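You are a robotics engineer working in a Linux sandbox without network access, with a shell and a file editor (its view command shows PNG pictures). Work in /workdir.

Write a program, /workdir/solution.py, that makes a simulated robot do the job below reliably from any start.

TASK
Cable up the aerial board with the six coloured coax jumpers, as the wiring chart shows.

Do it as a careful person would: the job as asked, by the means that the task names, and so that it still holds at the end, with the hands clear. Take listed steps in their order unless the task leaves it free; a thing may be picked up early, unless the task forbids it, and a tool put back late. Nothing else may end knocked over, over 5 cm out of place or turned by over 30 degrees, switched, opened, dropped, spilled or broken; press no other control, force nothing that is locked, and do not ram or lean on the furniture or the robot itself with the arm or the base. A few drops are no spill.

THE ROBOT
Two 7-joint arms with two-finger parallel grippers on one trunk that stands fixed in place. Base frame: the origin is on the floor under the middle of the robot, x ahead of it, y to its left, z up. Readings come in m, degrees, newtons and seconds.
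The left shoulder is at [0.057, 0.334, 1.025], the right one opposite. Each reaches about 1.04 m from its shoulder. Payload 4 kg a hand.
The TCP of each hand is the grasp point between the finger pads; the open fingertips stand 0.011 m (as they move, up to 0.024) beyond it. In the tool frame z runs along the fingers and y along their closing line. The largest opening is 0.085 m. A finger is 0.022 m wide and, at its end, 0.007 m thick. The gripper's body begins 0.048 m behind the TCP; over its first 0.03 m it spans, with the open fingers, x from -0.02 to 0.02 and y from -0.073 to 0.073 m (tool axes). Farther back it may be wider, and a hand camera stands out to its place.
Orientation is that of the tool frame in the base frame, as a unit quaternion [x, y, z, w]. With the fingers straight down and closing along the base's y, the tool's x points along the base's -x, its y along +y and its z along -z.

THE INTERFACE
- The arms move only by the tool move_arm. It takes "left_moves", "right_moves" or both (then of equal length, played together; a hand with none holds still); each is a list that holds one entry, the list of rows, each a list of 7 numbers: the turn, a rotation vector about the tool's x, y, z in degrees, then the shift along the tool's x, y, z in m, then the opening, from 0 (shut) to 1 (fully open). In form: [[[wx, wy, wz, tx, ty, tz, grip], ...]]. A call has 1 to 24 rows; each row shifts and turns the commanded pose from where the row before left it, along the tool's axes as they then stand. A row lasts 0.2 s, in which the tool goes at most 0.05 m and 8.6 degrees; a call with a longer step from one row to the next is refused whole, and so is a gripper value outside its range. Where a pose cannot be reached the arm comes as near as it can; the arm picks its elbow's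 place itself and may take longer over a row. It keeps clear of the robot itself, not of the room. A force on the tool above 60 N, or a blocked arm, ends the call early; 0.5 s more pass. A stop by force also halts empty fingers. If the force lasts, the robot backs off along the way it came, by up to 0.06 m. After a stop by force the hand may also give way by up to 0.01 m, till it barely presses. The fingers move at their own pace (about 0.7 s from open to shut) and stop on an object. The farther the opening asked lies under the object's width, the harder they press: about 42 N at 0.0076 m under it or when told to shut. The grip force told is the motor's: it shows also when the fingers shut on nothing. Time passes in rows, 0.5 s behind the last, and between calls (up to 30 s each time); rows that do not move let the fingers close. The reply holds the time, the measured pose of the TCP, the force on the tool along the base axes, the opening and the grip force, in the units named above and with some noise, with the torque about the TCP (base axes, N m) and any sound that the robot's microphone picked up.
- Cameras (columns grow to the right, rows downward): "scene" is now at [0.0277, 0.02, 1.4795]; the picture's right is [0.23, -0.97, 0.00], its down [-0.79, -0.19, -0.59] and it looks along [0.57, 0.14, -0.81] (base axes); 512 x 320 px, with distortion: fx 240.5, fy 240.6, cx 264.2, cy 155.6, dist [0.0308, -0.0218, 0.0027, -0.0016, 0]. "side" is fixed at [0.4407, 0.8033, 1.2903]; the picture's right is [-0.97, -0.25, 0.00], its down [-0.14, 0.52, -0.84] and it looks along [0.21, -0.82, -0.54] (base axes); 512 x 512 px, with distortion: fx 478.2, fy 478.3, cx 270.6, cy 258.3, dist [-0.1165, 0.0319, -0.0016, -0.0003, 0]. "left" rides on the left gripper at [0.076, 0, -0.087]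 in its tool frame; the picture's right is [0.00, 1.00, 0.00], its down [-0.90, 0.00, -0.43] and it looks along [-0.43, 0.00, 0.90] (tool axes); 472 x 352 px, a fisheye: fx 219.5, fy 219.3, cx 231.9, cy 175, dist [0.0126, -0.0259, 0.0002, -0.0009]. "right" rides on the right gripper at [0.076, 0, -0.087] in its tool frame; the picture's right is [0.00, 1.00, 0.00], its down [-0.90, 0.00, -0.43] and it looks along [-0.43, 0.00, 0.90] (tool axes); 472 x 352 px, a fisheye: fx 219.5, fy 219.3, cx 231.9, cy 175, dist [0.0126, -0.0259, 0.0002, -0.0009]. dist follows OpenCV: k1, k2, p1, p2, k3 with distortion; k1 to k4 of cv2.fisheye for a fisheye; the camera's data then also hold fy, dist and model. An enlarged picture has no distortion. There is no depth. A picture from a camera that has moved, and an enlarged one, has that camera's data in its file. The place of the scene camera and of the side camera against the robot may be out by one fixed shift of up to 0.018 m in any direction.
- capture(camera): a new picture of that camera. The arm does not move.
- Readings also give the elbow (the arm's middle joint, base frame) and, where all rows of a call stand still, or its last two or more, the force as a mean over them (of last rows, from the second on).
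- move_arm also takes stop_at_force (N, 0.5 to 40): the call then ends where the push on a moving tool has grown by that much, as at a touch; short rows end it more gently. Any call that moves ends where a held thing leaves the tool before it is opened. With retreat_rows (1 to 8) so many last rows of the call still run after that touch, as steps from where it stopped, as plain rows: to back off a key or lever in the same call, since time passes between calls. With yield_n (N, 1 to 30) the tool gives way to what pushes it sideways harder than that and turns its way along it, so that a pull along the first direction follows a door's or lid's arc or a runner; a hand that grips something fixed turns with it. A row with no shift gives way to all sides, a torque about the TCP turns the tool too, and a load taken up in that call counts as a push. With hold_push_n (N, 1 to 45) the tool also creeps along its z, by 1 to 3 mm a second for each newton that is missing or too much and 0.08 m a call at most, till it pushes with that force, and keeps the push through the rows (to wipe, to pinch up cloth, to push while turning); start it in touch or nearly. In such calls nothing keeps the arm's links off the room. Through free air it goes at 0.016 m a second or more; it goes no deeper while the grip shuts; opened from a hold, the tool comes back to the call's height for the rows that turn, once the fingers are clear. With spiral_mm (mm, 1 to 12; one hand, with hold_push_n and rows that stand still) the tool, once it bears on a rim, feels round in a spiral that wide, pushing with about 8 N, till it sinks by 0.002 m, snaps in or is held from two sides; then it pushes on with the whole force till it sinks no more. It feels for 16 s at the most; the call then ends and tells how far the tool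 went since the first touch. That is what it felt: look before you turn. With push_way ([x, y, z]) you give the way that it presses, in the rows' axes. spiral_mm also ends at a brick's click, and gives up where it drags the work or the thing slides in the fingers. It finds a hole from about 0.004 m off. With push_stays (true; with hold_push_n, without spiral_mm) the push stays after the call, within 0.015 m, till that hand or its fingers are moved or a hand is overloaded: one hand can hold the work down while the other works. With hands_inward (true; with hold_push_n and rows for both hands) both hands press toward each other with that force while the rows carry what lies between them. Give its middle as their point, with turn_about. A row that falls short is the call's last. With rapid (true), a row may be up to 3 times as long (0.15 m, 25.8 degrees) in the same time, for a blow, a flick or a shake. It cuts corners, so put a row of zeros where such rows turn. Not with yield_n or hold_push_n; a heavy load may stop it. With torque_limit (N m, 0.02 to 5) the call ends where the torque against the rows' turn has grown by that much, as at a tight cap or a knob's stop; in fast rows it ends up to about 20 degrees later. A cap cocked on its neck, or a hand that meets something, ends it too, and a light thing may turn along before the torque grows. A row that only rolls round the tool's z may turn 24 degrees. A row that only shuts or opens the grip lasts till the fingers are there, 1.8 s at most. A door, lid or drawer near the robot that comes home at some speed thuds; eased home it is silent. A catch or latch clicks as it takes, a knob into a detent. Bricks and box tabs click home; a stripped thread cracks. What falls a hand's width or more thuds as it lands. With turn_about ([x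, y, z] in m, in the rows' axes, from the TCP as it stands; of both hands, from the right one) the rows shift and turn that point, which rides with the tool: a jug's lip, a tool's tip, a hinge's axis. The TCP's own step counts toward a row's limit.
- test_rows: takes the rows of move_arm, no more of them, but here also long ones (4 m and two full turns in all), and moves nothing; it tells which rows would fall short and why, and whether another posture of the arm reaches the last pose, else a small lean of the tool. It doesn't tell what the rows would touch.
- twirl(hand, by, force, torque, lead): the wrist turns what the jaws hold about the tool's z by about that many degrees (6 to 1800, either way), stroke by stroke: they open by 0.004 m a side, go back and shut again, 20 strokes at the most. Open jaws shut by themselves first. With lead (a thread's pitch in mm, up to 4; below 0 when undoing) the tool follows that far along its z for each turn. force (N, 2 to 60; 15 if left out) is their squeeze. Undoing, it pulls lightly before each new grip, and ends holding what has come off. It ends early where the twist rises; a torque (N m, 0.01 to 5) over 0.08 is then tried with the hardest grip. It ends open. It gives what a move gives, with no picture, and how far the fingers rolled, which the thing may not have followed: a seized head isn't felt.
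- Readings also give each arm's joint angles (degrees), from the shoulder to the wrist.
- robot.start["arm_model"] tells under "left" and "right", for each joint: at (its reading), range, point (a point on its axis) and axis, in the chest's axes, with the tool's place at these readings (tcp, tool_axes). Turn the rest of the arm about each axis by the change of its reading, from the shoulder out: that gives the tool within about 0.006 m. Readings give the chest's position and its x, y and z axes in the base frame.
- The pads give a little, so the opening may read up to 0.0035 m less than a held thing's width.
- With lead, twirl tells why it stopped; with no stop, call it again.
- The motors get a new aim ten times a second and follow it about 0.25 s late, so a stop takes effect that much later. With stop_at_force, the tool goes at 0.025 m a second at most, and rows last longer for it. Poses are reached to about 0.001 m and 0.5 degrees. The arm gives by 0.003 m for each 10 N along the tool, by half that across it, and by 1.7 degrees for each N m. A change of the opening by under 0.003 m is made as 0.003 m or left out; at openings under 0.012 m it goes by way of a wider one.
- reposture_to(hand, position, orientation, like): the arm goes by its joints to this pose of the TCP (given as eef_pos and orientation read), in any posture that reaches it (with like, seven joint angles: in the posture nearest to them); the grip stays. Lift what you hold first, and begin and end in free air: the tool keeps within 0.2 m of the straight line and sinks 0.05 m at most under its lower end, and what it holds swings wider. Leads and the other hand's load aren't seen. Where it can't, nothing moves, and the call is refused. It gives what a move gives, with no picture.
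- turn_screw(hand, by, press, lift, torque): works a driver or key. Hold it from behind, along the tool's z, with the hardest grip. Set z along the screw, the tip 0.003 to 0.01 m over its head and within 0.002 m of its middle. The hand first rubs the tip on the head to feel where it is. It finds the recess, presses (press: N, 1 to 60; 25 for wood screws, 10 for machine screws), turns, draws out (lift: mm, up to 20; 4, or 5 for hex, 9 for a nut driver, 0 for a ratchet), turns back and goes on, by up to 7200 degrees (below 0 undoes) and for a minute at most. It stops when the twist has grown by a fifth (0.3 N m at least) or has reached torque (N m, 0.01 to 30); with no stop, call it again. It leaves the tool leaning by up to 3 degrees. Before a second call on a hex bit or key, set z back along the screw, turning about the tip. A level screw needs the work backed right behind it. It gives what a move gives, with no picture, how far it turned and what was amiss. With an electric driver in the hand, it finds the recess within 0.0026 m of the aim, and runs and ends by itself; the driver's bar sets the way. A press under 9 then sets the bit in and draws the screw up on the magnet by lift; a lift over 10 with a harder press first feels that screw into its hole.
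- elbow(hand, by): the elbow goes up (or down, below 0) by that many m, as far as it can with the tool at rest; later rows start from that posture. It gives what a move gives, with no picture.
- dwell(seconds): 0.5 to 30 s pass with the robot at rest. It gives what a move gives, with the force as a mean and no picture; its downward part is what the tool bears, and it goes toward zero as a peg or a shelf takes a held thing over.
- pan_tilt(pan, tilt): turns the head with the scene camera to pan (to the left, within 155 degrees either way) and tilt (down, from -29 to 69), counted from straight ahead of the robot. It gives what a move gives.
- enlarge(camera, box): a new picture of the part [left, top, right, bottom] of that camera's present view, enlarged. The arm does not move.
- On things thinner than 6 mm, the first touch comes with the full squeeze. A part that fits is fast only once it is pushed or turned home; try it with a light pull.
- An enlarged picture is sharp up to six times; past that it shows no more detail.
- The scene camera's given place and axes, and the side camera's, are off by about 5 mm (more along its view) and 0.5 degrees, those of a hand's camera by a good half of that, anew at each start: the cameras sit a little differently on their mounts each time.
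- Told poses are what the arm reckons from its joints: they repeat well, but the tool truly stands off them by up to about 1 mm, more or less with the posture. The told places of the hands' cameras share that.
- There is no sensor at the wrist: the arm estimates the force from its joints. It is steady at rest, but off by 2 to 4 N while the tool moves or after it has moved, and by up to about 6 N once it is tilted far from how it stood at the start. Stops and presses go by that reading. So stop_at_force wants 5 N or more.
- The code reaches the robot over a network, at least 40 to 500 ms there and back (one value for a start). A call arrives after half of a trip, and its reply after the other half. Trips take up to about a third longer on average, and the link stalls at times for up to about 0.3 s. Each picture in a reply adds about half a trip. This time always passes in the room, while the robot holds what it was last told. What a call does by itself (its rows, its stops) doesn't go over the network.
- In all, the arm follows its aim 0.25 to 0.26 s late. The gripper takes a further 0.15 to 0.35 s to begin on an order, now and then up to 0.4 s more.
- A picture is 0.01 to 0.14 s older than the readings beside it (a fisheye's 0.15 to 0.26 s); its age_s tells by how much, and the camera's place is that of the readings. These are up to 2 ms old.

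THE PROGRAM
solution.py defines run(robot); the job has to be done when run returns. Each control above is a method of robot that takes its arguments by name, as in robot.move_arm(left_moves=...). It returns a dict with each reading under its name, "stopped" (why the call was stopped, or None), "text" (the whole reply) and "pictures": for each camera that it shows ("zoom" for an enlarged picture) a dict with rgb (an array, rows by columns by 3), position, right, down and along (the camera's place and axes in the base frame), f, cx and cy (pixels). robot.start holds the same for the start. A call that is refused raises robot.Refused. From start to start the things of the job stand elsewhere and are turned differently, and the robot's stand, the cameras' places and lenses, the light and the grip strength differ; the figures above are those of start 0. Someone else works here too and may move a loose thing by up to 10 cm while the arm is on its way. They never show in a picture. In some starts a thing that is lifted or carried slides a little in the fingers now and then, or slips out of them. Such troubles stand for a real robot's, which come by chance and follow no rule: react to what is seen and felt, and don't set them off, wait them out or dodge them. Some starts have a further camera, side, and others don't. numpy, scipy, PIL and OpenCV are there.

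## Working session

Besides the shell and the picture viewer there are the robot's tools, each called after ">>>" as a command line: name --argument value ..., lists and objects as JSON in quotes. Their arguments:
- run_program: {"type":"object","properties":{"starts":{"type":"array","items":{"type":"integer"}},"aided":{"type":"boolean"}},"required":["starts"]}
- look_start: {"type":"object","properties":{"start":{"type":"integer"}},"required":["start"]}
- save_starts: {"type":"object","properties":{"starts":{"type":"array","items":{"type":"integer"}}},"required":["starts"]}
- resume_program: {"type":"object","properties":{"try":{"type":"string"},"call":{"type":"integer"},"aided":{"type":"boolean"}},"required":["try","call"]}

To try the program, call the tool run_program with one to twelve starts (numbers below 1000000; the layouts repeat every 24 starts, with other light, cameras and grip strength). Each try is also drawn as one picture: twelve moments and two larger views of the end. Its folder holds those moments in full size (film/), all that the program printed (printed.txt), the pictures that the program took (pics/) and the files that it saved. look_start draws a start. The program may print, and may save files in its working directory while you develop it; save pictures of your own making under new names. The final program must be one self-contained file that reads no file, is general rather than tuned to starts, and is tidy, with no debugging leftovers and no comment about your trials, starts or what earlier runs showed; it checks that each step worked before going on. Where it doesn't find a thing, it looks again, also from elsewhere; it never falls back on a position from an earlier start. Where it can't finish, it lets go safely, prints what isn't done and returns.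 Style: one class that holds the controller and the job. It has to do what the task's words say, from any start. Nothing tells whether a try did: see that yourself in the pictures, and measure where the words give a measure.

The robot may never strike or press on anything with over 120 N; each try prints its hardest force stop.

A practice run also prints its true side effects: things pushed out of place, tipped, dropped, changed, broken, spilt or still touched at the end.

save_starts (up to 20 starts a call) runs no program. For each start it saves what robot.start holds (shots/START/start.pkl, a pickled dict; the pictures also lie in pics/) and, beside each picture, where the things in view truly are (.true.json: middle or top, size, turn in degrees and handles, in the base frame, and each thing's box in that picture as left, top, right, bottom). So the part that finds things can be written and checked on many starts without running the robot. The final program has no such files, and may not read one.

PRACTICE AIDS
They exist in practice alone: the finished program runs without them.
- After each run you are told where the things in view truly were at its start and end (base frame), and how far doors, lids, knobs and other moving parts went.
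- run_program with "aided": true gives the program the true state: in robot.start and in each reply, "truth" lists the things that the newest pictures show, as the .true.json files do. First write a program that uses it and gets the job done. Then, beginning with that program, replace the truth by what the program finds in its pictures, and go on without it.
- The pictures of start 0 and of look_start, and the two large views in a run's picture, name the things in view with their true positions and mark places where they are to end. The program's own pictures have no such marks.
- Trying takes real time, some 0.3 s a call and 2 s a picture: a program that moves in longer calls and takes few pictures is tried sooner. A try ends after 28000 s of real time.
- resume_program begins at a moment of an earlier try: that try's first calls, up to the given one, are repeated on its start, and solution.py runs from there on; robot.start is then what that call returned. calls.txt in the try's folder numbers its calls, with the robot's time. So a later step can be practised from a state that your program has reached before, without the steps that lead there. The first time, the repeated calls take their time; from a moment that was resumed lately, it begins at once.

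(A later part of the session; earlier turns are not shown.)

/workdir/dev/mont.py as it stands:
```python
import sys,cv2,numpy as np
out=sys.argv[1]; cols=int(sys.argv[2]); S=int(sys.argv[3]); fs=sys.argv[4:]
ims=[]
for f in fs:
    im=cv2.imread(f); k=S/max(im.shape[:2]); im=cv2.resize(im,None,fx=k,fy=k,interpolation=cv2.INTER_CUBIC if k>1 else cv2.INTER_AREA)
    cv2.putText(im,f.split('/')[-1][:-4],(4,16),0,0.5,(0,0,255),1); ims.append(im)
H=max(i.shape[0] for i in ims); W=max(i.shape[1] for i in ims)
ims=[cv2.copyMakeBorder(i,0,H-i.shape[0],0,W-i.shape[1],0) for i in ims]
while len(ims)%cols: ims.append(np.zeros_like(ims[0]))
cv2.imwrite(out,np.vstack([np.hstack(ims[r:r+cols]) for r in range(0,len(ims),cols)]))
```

```bash
cd /workdir && awk '$1>=74 && $1<=135' runs/030_start5/log.txt | grep -v " move\|reposture" | cut -c1-150; awk '$1>=335 && $1<=420' runs/030_start8/log.txt | grep -v "reposture" | cut -c1-170 | grep -v "lying.* 0\.2[0-9] " | tail -42 | head -24
```

```text
76 158 == step white {'left': None, 'right': True} 0
76 158 take_hanging left
81 162   hanging [0.6132 0.0104 0.993 ] [-0.2358  0.4127 -0.8798] 28 [0.43 0.53] err [ 0.2 -1.6  1. ] tilt 27 1.3s
81 162    plan_take 11.4 lean 34 head -114
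81 162    plan_take 21.2 lean 31 head -116
81 162    plan_take 7.3 lean 36 head -110
81 162    plan_take 7.0 lean 43 head -102
82 166    plan_take 7.3 lean 36 head -110
85 169   hanging [0.6132 0.0104 0.9932] [-0.2331  0.4116 -0.881 ] 28 [0.55 0.51] err [ 0.2 -1.6  1.2] tilt 27 1.3s
85 169    plan_take 8.5 lean 33 head -113
88 172   hanging [0.6132 0.0104 0.9931] [-0.233   0.409  -0.8823] 28 [0.54 0.52] err [ 0.2 -1.6  1.1] tilt 27 1.1s
90 176   follow [ 0.7 -0.3  0.6] 0.34 err [-0.1  7.1  5.7] tilt 27
92 179   held left [-1.   0.8 26. ] ang 46.7 False score 0.34 tilt 28 err [0.7 1.1 2.2] tilt 27
92 179 == step white {'left': False, 'right': True} 0
92 179 hand_over left
95 185 == step white {'left': None, 'right': True} 0
95 185 take_hanging left
100 189   hanging [0.6085 0.0118 0.986 ] [-0.2769  0.4051 -0.8713] 29 [0.44 0.51] err [ 0.5 -2.2  1. ] tilt 28 1.3s
100 189    plan_take 10.8 lean 34 head -114
100 189    plan_take 20.4 lean 34 head -114
100 189    plan_take 7.4 lean 36 head -110
100 189    plan_take 7.1 lean 46 head -100
100 189    plan_take 10.8 lean 34 head -114
103 194   hanging [0.6081 0.0119 0.986 ] [-0.2644  0.4078 -0.8739] 29 [0.52 0.44] err [ 0.1 -2.1  1. ] tilt 28 1.0s
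105 198   follow [-5.1  2.3 -2.4] 0.35 err [2.  7.2 4.6] tilt 28
107 200   follow [-2.6  1.1 -1.1] 0.30 err [1.4 6.2 4.5] tilt 28
109 200   hanging [0.5978 0.008  0.9788] [-0.3759  0.3216 -0.8691] 30 [0.45 0.23] err [-0.2 -1.   0.8] tilt 28 1.2s
109 200   hanging None [(array([0.598, 0.009, 0.978]), 28), (array([0.566, 0.   , 1.151]), 13)]
111 205   held left [ 3.3  0.1 26.9] ang 46.5 False score 0.21 tilt 17 err [2.1 1.  2. ] tilt 20
111 205 == step white {'left': False, 'right': True} 0
111 205 hand_over left
114 211 == step white {'left': None, 'right': True} 0
114 211 take_hanging left
119 215   hanging [0.6071 0.0104 0.9854] [-0.2833  0.4036 -0.87  ] 30 [0.42 0.49] err [ 0.1 -1.6  0.4] tilt 28 1.5s
119 215    plan_take 10.7 lean 34 head -114
119 215    plan_take 20.6 lean 33 head -119
119 215    plan_take 7.4 lean 36 head -110
119 215    plan_take 7.1 lean 46 head -100
119 215    plan_take 10.7 lean 34 head -114
122 220   hanging [0.6065 0.0107 0.9855] [-0.2706  0.4003 -0.8755] 29 [0.5  0.39] err [-0.5 -1.3  0.5] tilt 28 1.2s
124 224   follow [-5.3  2.5 -3.1] 0.32 err [2.2 6.2 4.4] tilt 28
126 226   follow [-2.5  0.8 -0.4] 0.31 err [1.7 7.  4. ] tilt 28
128 229   held left [ 3.1  0.3 26.3] ang 45.6 True score 0.25 tilt 17 err [2.1 1.7 2.2] tilt 20
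128 229 == step white {'left': True, 'right': True} 0
128 229 carry_to_board
131 237 plug_in left AMPLIFIER IN
135 240   held left [ 3.3  1.4 26.7] ang 46.5 False score 0.20 tilt 1 err [2.3 2.1 1. ] tilt 4
135 240 TROUBLE call 135 white jumper: the plug has shifted in the fingers
336 481   top 0.91 [0. 0. 0. 0.]
368 536   lying [0.7794 0.0776 0.7486] -176 0.37 err [ 2.4 -0.4  1.6] tilt 90
368 536   lying [0.782  0.0595 0.7486] 169 0.31 err [ 1.  -0.5  1.6] tilt 90
368 536   lying [0.7815 0.0615 0.7486] 166 0.44 err [0.5 1.5 1.6] tilt 90
368 536   lying [0.7776 0.0791 0.7486] -176 0.37 err [0.6 1.1 1.6] tilt 90
368 536   grasp left 7.6 [0.7777 0.0643 0.7696] z [ 0.2808 -0.1533 -0.9474] y [ 0.2344  0.9682 -0.0872] x [-0.9307  0.1976 -0.3078] D 0.670
369 540    move left 3 [0.47, 0.4199, 1.1199] [-27.  16. -20.  76.   5.  90.  98.] [-0.2, -1.0, -1.3] 0.0296
371 546    move left 8 [0.7636, 0.072, 0.8169] [  5.  65. -37.  53.  38.  53. 156.] [-0.9, -1.3, 1.0] 0.0296
372 546   lying [0.778  0.0766 0.7486] -176 0.4 err [ 1.  -1.4  1.6] tilt 90
372 546   lying [0.7821 0.0589 0.7486] 168 0.38 err [ 1.1 -1.1  1.6] tilt 90
372 546   grasp left 9.4 [0.7778 0.061  0.7696] z [ 0.3021 -0.1054 -0.9474] y [ 0.0732  0.9935 -0.0872] x [-0.9505  0.043  -0.3078] D 0.670
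373 548    move left 2 [0.7734, 0.0624, 0.7846] [ 10.  68. -32.  51.  39.  51. 144.] [0.2, -0.9, 2.3] 0.0296
374 550    move left 1 [0.7797, 0.0604, 0.7762] [ 10.  70. -32.  47.  38.  52. 145.] [-1.2, -0.7, 11.6] 0.0324
374 550 TROUBLE call 374 blue jumper: the fingers met something on their way to the plug
375 550   truth [(array([0.78 , 0.055, 0.747]), 90), (array([0.78 , 0.071, 0.747]), 90)]
377 553    move left 8 [0.7771, 0.06, 0.9915] [ 10.  54. -36.  42.  35.  65. 149.] [1.0, -2.3, -1.5] 0.0296
378 554    move right 1 [0.4701, -0.4197, 1.1204] [-26.  16. -20.  75.   5.  90.  98.] [-1.3, 2.0, 0.9] 0.0296
378 554 == step blue {'left': None, 'right': None} 4
378 554 pick_up
380 557   top 0.90 [0. 0. 0. 0.]
412 604   lying [0.7802 0.0754 0.7486] -175 0.36 err [ 1.2 -0.6  1.6] tilt 90
412 604   lying [0.781  0.0551 0.7486] 171 0.32 err [ 1.  -0.9  1.6] tilt 90
412 604   lying [0.781  0.057  0.7486] 169 0.4 err [1.  1.  1.6] tilt 90
412 604   lying [0.7789 0.0769 0.7486] -175 0.36 err [-0.1  0.9  1.6] tilt 90
```

```bash
cd /workdir && ls runs/030_start8/o_*blue* runs/030_start8/t_*; ls runs/030_start1/pics | head -60 | grep png | tr '\n' ' '; python dev/mont.py /tmp/m.jpg 4 400 $(ls runs/030_start8/o_*blue*lying* | head -3) runs/030_start8/t_0375.jpg $(ls runs/030_start1/pics/*zoom.png | sed -n '7p;11,13p')
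```

```text
runs/030_start8/o_0368_blue_lying.jpg
runs/030_start8/o_0372_blue_lying.jpg
runs/030_start8/o_0412_blue_lying.jpg
runs/030_start8/o_0416_blue_lying.jpg
runs/030_start8/o_0456_blue_lying.jpg
runs/030_start8/o_0460_blue_lying.jpg
runs/030_start8/o_0500_blue_lying.jpg
runs/030_start8/o_0504_blue_lying.jpg
runs/030_start8/o_0544_blue_lying.jpg
runs/030_start8/o_0548_blue_lying.jpg
runs/030_start8/o_0550_blue_lying.jpg
runs/030_start8/o_0590_blue_lying.jpg
runs/030_start8/o_0594_blue_lying.jpg
runs/030_start8/o_0596_blue_lying.jpg
runs/030_start8/t_0262.jpg
runs/030_start8/t_0375.jpg
runs/030_start8/t_0419.jpg
runs/030_start8/t_0463.jpg
runs/030_start8/t_0507.jpg
runs/030_start8/t_0553.jpg
runs/030_start8/t_0597.jpg
000_left.png 000_right.png 000_scene.png 000_side.png 005_scene.png 006_zoom.png 007_zoom.png 008_zoom.png 009_zoom.png 010_zoom.png 011_zoom.png 015_zoom.png 019_zoom.png 023_zoom.png 027_zoom.png 033_zoom.png 037_zoom.png 041_zoom.png 045_zoom.png 048_zoom.png 051_scene.png 052_zoom.png 053_zoom.png 054_zoom.png 055_zoom.png 056_zoom.png 057_zoom.png 061_zoom.png 065_zoom.png 069_zoom.png 
```

View /tmp/m.jpg

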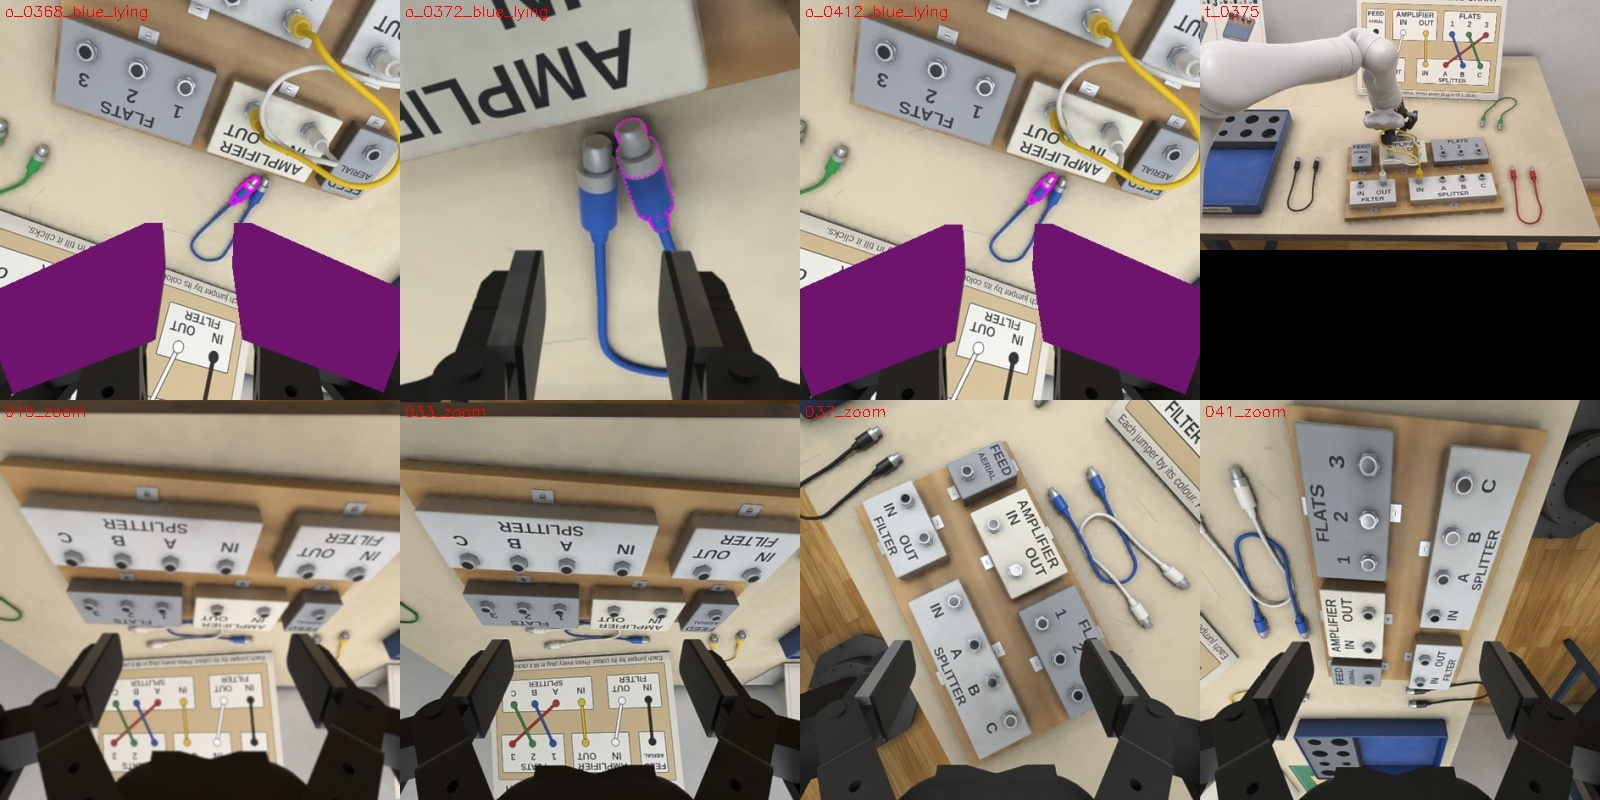

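```bash
cd /workdir; wc -l src/*; cat src/a_head.py src/b_geom.py
```

```text
   60 src/a_head.py
   45 src/b_geom.py
  339 src/c_vision.py
  151 src/d_arm.py
  739 src/e_job.py
 1334 total
"""Cables up the aerial board with the six coloured coax jumpers.

A jumper is picked off the table by one plug and passed from hand to hand in the air, until each
hand holds one plug upright in a firm grip. Then the plugs are pressed into their sockets.
"""
import itertools
from types import SimpleNamespace as Record

import cv2
import numpy as np
from scipy.optimize import least_squares
from scipy.spatial.transform import Rotation

MM = 0.001
UP = np.array([0.0, 0.0, 1.0])
SIDE = {"left": 1, "right": -1}
OTHER = {"left": "right", "right": "left"}

TABLE_Z = 0.740
SOCKET_HEIGHT = 0.0507
# Socket mouths in the board's frame (mm; x to the back, y to the left).
SOCKETS = {
    "FEED AERIAL": (79, 134), "AMPLIFIER IN": (79, 62), "AMPLIFIER OUT": (79, 2),
    "FLATS 1": (79, -66), "FLATS 2": (79, -110), "FLATS 3": (79, -154),
    "FILTER IN": (0, 134), "FILTER OUT": (0, 82), "SPLITTER IN": (0, 0),
    "SPLITTER A": (0, -54), "SPLITTER B": (0, -100), "SPLITTER C": (0, -146),
}
# The wiring chart: back socket, front socket, and the hand that plugs the back one. The order runs
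# from the middle outward, so that this hand always has a free side to lean over.
WIRING = {
    "white": ("AMPLIFIER IN", "FILTER OUT", "left"),
    "yellow": ("AMPLIFIER OUT", "SPLITTER IN", "right"),
    "blue": ("FLATS 1", "SPLITTER B", "right"),
    "black": ("FEED AERIAL", "FILTER IN", "left"),
    "green": ("FLATS 2", "SPLITTER C", "right"),
    "red": ("FLATS 3", "SPLITTER A", "right"),
}

# A plug along its axis, from its middle toward the tip (mm).
PIN_END, COLLAR_END, BODY_END, BODY_START, SLEEVE_START = 22.0, 13.0, 6.5, -13.2, -23.3
PIN_R, BODY_R, SLEEVE_R, SLEEVE_END_R = 4.6, 6.88, 4.3, 2.9
ARC_POINTS = 36  # so many points of a plug's outline lie on its cross edges
SEATED = 12.3 * MM  # a seated plug's middle stands so far over the socket's mouth
HELD_SLANT = 4.5  # between the fingers, a plug seems to point so many degrees more toward the camera
SHADED = {"white": "grey"}  # how a colour looks on a plug that stands upright
LEAST_FIT = {"white": 0.39, "black": 0.36, "blue": 0.25, "green": 0.25, "red": 0.25, "yellow": 0.25}

UPPER_ARM, FOREARM, HAND = 0.4208, 0.3144, 0.3095
FULL_GAP = 0.085
WIDE_GAP = 0.06
NARROW_GAP = 0.03
PAD_END = 0.0245  # the fingertips stand so far beyond the TCP when they are shut on a plug
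# The grip for plugging, in the tool frame: the plug lies across the pads' corner at 45 degrees.
GRIP_MIDDLE = np.array([0.0045, 0.0, 0.02])
GRIP_AXIS = np.array([1.0, 0.0, 1.0]) / np.sqrt(2)
HALF_TURN = np.diag([-1.0, -1.0, 1.0])  # rolls the tool so that its camera changes sides

STATION = np.array([0.63, 0.0, 0.98])  # where a plug hangs when it is handed over
ALOFT_Z = 1.0  # an empty hand clears everything on the board at this height
CARRY_Z = 1.18  # and a hanging jumper at this one


# ---------------------------------------------------------------- geometry

def unit(v):
    v = np.asarray(v, float)
    return v / (np.linalg.norm(v, axis=-1, keepdims=True) + 1e-12)


def level(heading):
    """The level unit vector at a heading (degrees from x toward y)."""
    h = np.radians(heading)
    return np.stack([np.cos(h), np.sin(h), 0 * h], -1)


def heading_of(v):
    return float(np.degrees(np.arctan2(v[1], v[0])))


def turn(axis, degrees):
    return Rotation.from_rotvec(unit(axis) * np.radians(degrees)).as_matrix()


def angle(a, b):
    return float(np.degrees(np.arccos(np.clip(unit(a) @ unit(b), -1, 1))))


def across(v):
    """Two unit vectors square to v and to each other."""
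    a = unit(np.cross(v, UP if abs(unit(v)[2]) < 0.9 else [1.0, 0, 0]))
    return a, np.cross(unit(v), a)


def leaning(heading, lean):
    """Tool axes with the fingers leaning toward a heading, the camera behind and below them."""
    t = np.radians(lean)
    z = level(heading) * np.sin(t) - UP * np.cos(t)
    x = -level(heading) * np.cos(t) - UP * np.sin(t)
    return np.column_stack([x, np.cross(z, x), z])


def socket_places(board):
    """The twelve mouths for a board at (x, y, z, heading)."""
    flat = np.column_stack([list(SOCKETS.values()), np.zeros(len(SOCKETS))]) * MM
    return board[:3] + flat @ turn(UP, board[3]).T
```

```bash
cd /workdir; cat src/c_vision.py
```

```text
# ---------------------------------------------------------------- pictures

def remounted(view, error):
    """The view with its camera shifted and turned by a mount error, given in the camera's axes."""
    return Record(**{**vars(view), "position": view.position + error[:3] @ view.axes,
                     "axes": Rotation.from_rotvec(error[3:]).as_matrix().T @ view.axes})


def project(view, points):
    q = (points - view.position) @ view.axes.T
    return view.f * q[..., :2] / np.maximum(q[..., 2:], 1e-3) + view.centre


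def in_picture(view, pixels, margin=0):
    return ((pixels >= margin) & (pixels <= np.array(view.rgb.shape[1::-1]) - 1 - margin)).all(-1)


def pixel_size(view, point):
    return float((point - view.position) @ view.axes[2]) / view.f


def sample(image, pixels):
    return cv2.remap(image, pixels.astype(np.float32), None, cv2.INTER_LINEAR, borderMode=cv2.BORDER_REPLICATE)


def smooth(image, sigma):
    return cv2.GaussianBlur(image, (0, 0), max(sigma, 0.3))


def plane_grid(middle, first, second, half, step):
    """Points of a plane, in rows along `first` and columns along `second`."""
    a, b = (np.arange(-round(h / step), round(h / step) + 1) * step for h in np.broadcast_to(half, 2))
    return middle + a[:, None, None] * first + b[None, :, None] * second


def shifted(image, rows, columns):
    """The image read at an offset, zero beyond its edge."""
    shift = np.float32([[1, 0, -round(columns)], [0, 1, -round(rows)]])
    return cv2.warpAffine(image, shift, image.shape[1::-1], flags=cv2.INTER_NEAREST)


# ---------------------------------------------------------------- sockets

def mouth_response(view, middle, half, step):
    """How much each point of a level grid looks like the dark mouth of a socket."""
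    grid = plane_grid(middle, level(0), level(90), half, step)
    pixels = project(view, grid)
    width = max(0.6 * MM, 1.2 * step)
    n = int((4.8 * MM + 3 * width) / step)
    r = np.hypot(*np.mgrid[-n:n + 1, -n:n + 1]) * step - 4.8 * MM
    ring = r * np.exp(-0.5 * (r / width) ** 2)
    ring /= np.where(ring > 0, ring[ring > 0].sum(), -ring[ring < 0].sum())
    gray = smooth(view.rgb.mean(2, dtype=np.float32), 0.4 * step / pixel_size(view, middle))
    response = cv2.filter2D(np.log(sample(gray, pixels) + 20), -1, ring)
    return grid, response * in_picture(view, pixels, 6 * MM / pixel_size(view, middle)).astype(np.float32)


def match_board(views, guess, half, headings):
    """The board pose near a guess whose socket pattern fits the views best, and how well."""
    step = 1 * MM
    maps = [mouth_response(v, guess[:3], np.add(half, 0.18), step) for v in views]
    response = np.clip(np.max([m for _, m in maps], 0), 0, 0.6)
    response = smooth(cv2.dilate(response, np.ones((5, 5))), 1.5)
    grid = maps[0][0]
    near = (np.abs(grid - guess[:3])[..., :2] <= half).all(-1)
    best = (0.0, guess)
    for heading in guess[3] + np.asarray(headings):
        offsets = socket_places(np.array([0, 0, 0, heading]))[:, :2] / step
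        fit = sum(shifted(response, *o) for o in offsets) * near
        at = np.unravel_index(fit.argmax(), fit.shape)
        if fit[at] > best[0]:
            best = (float(fit[at]), np.append(grid[at], heading))
    return best[1], best[0]


def spot_mouths(view, places, reach):
    """(index, pixel) of each socket mouth that shows within reach of its expected place."""
    step, found = 0.2 * MM, []
    for index, place in enumerate(places):
        if not in_picture(view, project(view, place)):
            continue
        grid, response = mouth_response(view, place, reach + 7 * MM, step)
        grid, response = grid[35:-35, 35:-35], response[35:-35, 35:-35]
        at = np.unravel_index(response.argmax(), response.shape)
        if response[at] > 0.2 and 0 < min(at) and max(at) < len(response) - 1:
            found.append((index, project(view, grid[at])))
    return found


def top_view(view, board, margin=0.0):
    """The modules' tops as a view shows them, set square to a board's pose, with the shading taken out."""
    middle = socket_places(board).mean(0) - 8 * MM * UP
    pixels = project(view, plane_grid(middle, level(board[3]), level(board[3] + 90), np.add((0.1, 0.18), margin), 2 * MM))
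    gray = np.log(sample(smooth(view.rgb.mean(2, dtype=np.float32), MM / pixel_size(view, middle)), pixels) + 20)
    return np.tanh(4 * (gray - smooth(gray, 4))) * in_picture(view, pixels).astype(np.float32)


def match_top(view, top, board):
    """(likeness, pose) of the board whose top looks most like a remembered one, within 12 cm of a pose."""
    found = []
    for heading in board[3] + np.arange(-30, 30.5, 1.0):
        likeness = cv2.matchTemplate(top_view(view, np.append(board[:3], heading), 0.12), top, cv2.TM_CCORR_NORMED)
        forth, aside = 2 * MM * np.array(np.unravel_index(likeness.argmax(), likeness.shape)) - 0.12
        found.append((likeness.max(), np.append(board[:3] + turn(UP, heading) @ [forth, aside, 0], heading)))
    return max(found, key=lambda match: match[0])


# ---------------------------------------------------------------- plugs

def plug_outline(middle, axis, eye, held=False):
    """Edges of plugs (n, 3) as seen from eye: points (n, k, 3) and their normals across the sight line.

    Between the fingers (held) the flanks of the thick part are left out.
    """
    sight = unit(middle - eye)
    side = unit(np.cross(axis, sight))
    front = np.cross(axis, side)
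    away = (axis * sight).sum(-1, keepdims=True)
    open_ = np.maximum(np.sqrt(1 - np.minimum(away ** 2, 1)), 0.3)
    onward = np.cross(sight, side)
    axis, side, front, onward = (v[:, None] for v in (axis, side, front, onward))
    points, normals = [], []

    def flanks(s, radius):
        for sign in (1, -1):
            point = (s + 0 * away)[..., None] * axis + sign * (radius + 0 * s + 0 * away)[..., None] * side
            points.append(point)
            normals.append(sign * side + 0 * point)

    def arc(s, radius, degrees, end=0, rounding=0.0):
        """The near half of a ring or, at an end face (+1 tip, -1 tail), the half that is outline."""
        phi = np.radians(degrees)[None, :, None]
        half = np.where(end * away < 0, -1, 1)[..., None]
        normal = unit((end or 1) * np.cos(phi) * onward + np.abs(away)[..., None] * np.sin(phi) * side)
        ring = half * np.cos(phi) * front + np.sin(phi) * side
        points.append((s - end * rounding) * axis + (radius - rounding) * ring + rounding * normal)
        normals.append(normal)

    def clear_of_body(start, stop, radius, count):
        hidden = np.sqrt(BODY_R ** 2 - radius ** 2) * np.abs(away) / open_ + 0.8
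        first = np.minimum(hidden / abs(stop - start), 0.8)
        return start + (stop - start) * (first + (1 - first) * np.linspace(0, 1, count))

    flanks(clear_of_body(COLLAR_END, PIN_END - 1.2, PIN_R, 5), PIN_R)
    s = clear_of_body(BODY_START, SLEEVE_START + 0.8, SLEEVE_R, 5)
    flanks(s, np.interp(s, [SLEEVE_START, BODY_START], [SLEEVE_END_R, SLEEVE_R]))
    if not held:
        flanks(np.linspace(BODY_START + 1.5, COLLAR_END - 1.2, 12), BODY_R)
    arc(PIN_END, PIN_R, np.linspace(-55, 55, 7), 1, 1.0)
    arc(COLLAR_END, BODY_R, np.array([-66, -54, 54, 66]), 1, 0.5)
    arc(BODY_END, BODY_R, np.linspace(-60, 60, 9))
    arc(BODY_START, BODY_R, np.array([-68, -58, -48, 48, 58, 68]), -1, 1.0)
    arc(BODY_START + 1.2, BODY_R, np.linspace(-45, 45, 5))
    arc(SLEEVE_START, SLEEVE_END_R, np.linspace(-70, 70, 5))
    return middle[:, None] + np.concatenate(points, 1) * MM, np.concatenate(normals, 1)


def plug_skin(middle, axis, eye):
    """Points (n, k, 3) on the near side of the coloured part of plugs, and of the metal part."""
    side = unit(np.cross(axis, middle - eye))
    front = np.cross(axis, side)

    def spots(rings):
        s, r, phi = np.array([(s, r, p) for s, r, degrees in rings for p in np.radians(degrees)]).T[..., None]
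        return middle[:, None] + MM * (s * axis[:, None] + r * (np.cos(phi) * front[:, None]
                                                                + np.sin(phi) * side[:, None]))
    body = [(s, BODY_R, (-60, -20, 20, 60)) for s in (-9.5, -7, -4.5, -2, 0.5, 3)]
    return spots(body), spots([(10, BODY_R, (-25, 0, 25)), (19, PIN_R, (-25, 0, 25))])


def colour_maps(rgb, colour):
    """Per pixel, from 0 to 1: how like the jumper's colour it is, and how like bare metal."""
    r, g, b = np.log(rgb.astype(np.float32) + 12).transpose(2, 0, 1)
    bright = np.maximum(np.maximum(r, g), b)
    grey = np.clip((0.5 - (bright - np.minimum(np.minimum(r, g), b))) / 0.25, 0, 1)
    like = {
        "red": (r - np.maximum(g, b) - 0.35) / 0.3,
        "green": np.minimum(g - r - 0.15, g - b - 0.05) / 0.2,
        "blue": np.minimum(b - r - 0.3, b - g - 0.1) / 0.2,
        "yellow": np.minimum(g - b - 0.4, np.minimum(0.6 - (r - g), r - g + 0.2)) / 0.25,
        "grey": grey,
        "black": np.minimum(grey, (4.7 - bright) / 0.4),
        "white": np.minimum(grey, (bright - 4.3) / 0.4),
    }[colour]
    return np.clip(like, 0, 1), grey


def contrast(step):
    """Saturates the size of a step in log colour."""
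    return step / (step + 0.2)


def plug_fit(edges, rough, coloured, metal):
    """One figure from a plug's samples: flanks and cross edges both show, the body is plain and coloured."""
    flanks, arcs, rough, coloured, metal = (
        sum(x) / len(x) for x in (edges[:-ARC_POINTS], edges[-ARC_POINTS:], rough, coloured, metal))
    return (np.sqrt(np.maximum(flanks * arcs, 0)) - 0.6 * rough + 0.1 * metal) * (0.3 + 0.7 * coloured)


def agreement(scores):
    """One rating from those of several views: a poor one counts for more than a good one."""
    return 1 / np.mean(1 / np.maximum(scores, 0.01), 0)


def plug_scorer(view, colour, near, blur, held=False):
    """A function that rates plug poses (n, 3), (n, 3) against a view, blurred by so many metres."""
    blur = max(blur, 0.6 * pixel_size(view, near))
    soft = smooth(view.rgb.astype(np.float32), 0.8 * blur / pixel_size(view, near))
    logs = np.log(soft + 25)
    coloured, metal = colour_maps(soft, colour)

    def step(pixels, by):
        return np.linalg.norm(sample(logs, pixels + by) - sample(logs, pixels - by), axis=-1)

    def score(middle, axis):
        points, normals = plug_outline(middle, axis, view.position, held)
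        pixels = project(view, points)
        out = project(view, points + blur * normals) - pixels
        edges = contrast(np.maximum(step(pixels, out) - step(pixels, out[..., ::-1] * [1, -1]), 0))
        body, tip = (project(view, p) for p in plug_skin(middle, axis, view.position))
        rough = contrast(step((body[:, 4:] + body[:, :-4]) / 2, (body[:, 4:] - body[:, :-4]) / 2))
        return plug_fit(edges.T, rough.T, sample(coloured, body).T, sample(metal, tip).T)
    return score


def plug_candidates(view, colour, middle, first, second, half, axes, count):
    """The likeliest plug poses with their middles on a plane and their axes out of a list."""
    step, rim = 1 * MM, 36
    grid = plane_grid(middle, first, second, np.add(half, rim * step), step)
    pixels = project(view, grid)
    soft = sample(smooth(view.rgb.astype(np.float32), 0.7 * step / pixel_size(view, middle)), pixels)
    coloured, metal = colour_maps(soft, colour)
    slopes = [cv2.Sobel(np.log(soft + 25), -1, dx, dy, scale=0.25) for dx, dy in ((0, 1), (1, 0))]
    steps = np.array([np.linalg.norm(np.cos(t) * slopes[0] + np.sin(t) * slopes[1], axis=-1)
                      for t in np.arange(8) * np.pi / 8], np.float32) * in_picture(view, pixels)
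    edges = contrast(np.maximum(steps - np.roll(steps, 4, 0), 0))
    wide = [(cv2.dilate(e, np.ones((3, 3))) + e) / 2 for e in edges]
    to_plane = np.linalg.inv(np.column_stack([first, second, unit(middle - view.position)]))[:2] / step
    rows, columns = (n - 2 * rim for n in grid.shape[:2])

    def read(image, point):
        i, j = np.clip(np.round(to_plane @ (point - middle)) + rim, 0, 2 * rim).astype(int)
        return image[i:i + rows, j:j + columns]

    middles = np.tile(middle, (len(axes), 1))
    scores = []
    for points, normals, body, tip in zip(*plug_outline(middles, axes, view.position),
                                          *plug_skin(middles, axes, view.position)):
        along = np.cross(normals, middle - view.position) @ to_plane.T
        kinds = np.round(np.arctan2(-along[:, 0], along[:, 1]) * 8 / np.pi).astype(int) % 8
        scores.append(plug_fit([read(wide[k], p) for k, p in zip(kinds, points)],
                               [read(edges[(kinds[0] + 4) % 8], p) for p in body],
                               [read(coloured, p) for p in body], [read(metal, p) for p in tip]))
    scores, found = np.array(scores), []
    for _ in range(count):
        k, i, j = np.unravel_index(scores.argmax(), scores.shape)
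        found.append(Record(middle=grid[i + rim, j + rim], axis=axes[k], score=float(scores[k, i, j])))
        scores[axes @ axes[k] > 0.5, max(i - 6, 0):i + 7, max(j - 6, 0):j + 7] = -1
    return found


def fit_plug(views, colour, plug, shifts, turns, held=False, blurs=(0.8, 0.4, 0.2)):
    """Refines a plug's pose against views by the cross-entropy method.

    shifts (m) and turns (rad) are the vectors along which the pose is uncertain, one spread long.
    """
    shifts, turns = np.reshape(shifts, (-1, 3)), np.reshape(turns, (-1, 3))
    size = len(shifts) + len(turns)
    noise = np.random.default_rng(0).standard_normal((4, 240, size))

    def pose(x):
        return plug.middle + x[:, :len(shifts)] @ shifts, unit(plug.axis + np.cross(x[:, len(shifts):] @ turns, plug.axis))

    mean, spread = np.zeros(size), np.eye(size)
    for blur in blurs:
        scorers = [plug_scorer(v, colour, plug.middle, blur * MM, held) for v in views]
        for draws in noise:
            x = mean + draws @ np.linalg.cholesky(spread).T
            scores = sum(s(*pose(x)) for s in scorers) / len(views)
            best = x[np.argsort(0.002 * (x ** 2).sum(1) - scores)[:30]]
            spread = 0.75 * (best - mean).T @ (best - mean) / len(best) + 0.25 * spread + 1e-9 * np.eye(size)
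            mean = best.mean(0)
    middle, axis = pose(mean[None])
    scores = [plug_scorer(v, colour, plug.middle, 0.5 * MM, held)(middle, axis)[0] for v in views]
    return Record(middle=middle[0], axis=axis[0], score=float(agreement(scores)), scores=scores)


def find_hanging(views, colour, expected, half):
    """The likeliest plug that hangs round a point. Each view makes guesses, and all views judge them."""
    colour = SHADED.get(colour, colour)
    slants = np.tan(np.radians(list(itertools.product(np.arange(-40, 41, 8), [-25, 0, 25]))))
    slides = np.array(list(itertools.product(np.arange(-half, half, 1.5 * MM), np.linspace(-0.4, 0.4, 7))))
    scorers = [plug_scorer(view, colour, expected, 1.2 * MM) for view in views]
    plugs = []
    for view, count in zip(views, (4, 2)):
        sight = unit(expected - view.position)
        first, second = across(sight)
        axes = unit(slants @ [first, np.cross(first, UP)] - UP)
        guesses = [guess for depth in np.linspace(-0.6, 0.6, 1 + int(half / 0.025)) * half for guess in
                   plug_candidates(view, colour, expected + depth * sight, first, second, half, axes, 6)]
        for guess in guesses:
            guess.middle = view.position + unit(guess.middle - view.position) * np.linalg.norm(expected - view.position)
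        guesses = distinct(guesses, 0.004)[:8]
        for guess in guesses:
            ray = unit(guess.middle - view.position)
            middles, axes = guess.middle + slides[:, :1] * ray, unit(guess.axis + slides[:, 1:] * ray)
            scores = agreement([scorer(middles, axes) for scorer in scorers]) - np.linalg.norm(middles - expected, axis=1)
            guess.middle, guess.axis = middles[scores.argmax()], axes[scores.argmax()]
            guess.score += scores.max()
        plugs += [fit_plug(views, colour, guess, 1.5 * MM * np.eye(3), 0.1 * np.array(across(guess.axis)), blurs=(0.8, 0.5))
                  for guess in distinct(guesses, 0.003)[:count]]
    return max(plugs, key=lambda plug: plug.score - np.linalg.norm(plug.middle - expected))


def follow_plug(view, colour, plug):
    """A hanging plug's pose, brought up to date across the line of sight."""
    sight = unit(plug.middle - view.position)
    return fit_plug([view], SHADED.get(colour, colour), plug, 3 * MM * np.array(across(sight)), 0.05 * sight,
                    blurs=(1.2, 0.6))


def fit_held(view, colour, plug, axes):
    """Refines the pose of a plug that lies between the fingers of a tool with these axes."""
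    x, y, z = axes.T
    plug = fit_plug([view], SHADED.get(colour, colour), plug, [3 * MM * x, 0.4 * MM * y, 3 * MM * z],
                    [0.1 * y, 0.01 * np.cross(y, plug.axis)], True, (1.2, 0.6, 0.3, 0.15))
    plug.axis = turn(y, -HELD_SLANT) @ plug.axis
    return plug


def distinct(plugs, apart=0.012):
    """Plugs, the clearest first, without those that repeat a clearer one."""
    kept = []
    for plug in sorted(plugs, key=lambda p: -p.score):
        if all(np.linalg.norm(plug.middle - other.middle) > apart for other in kept):
            kept.append(plug)
    return kept
```

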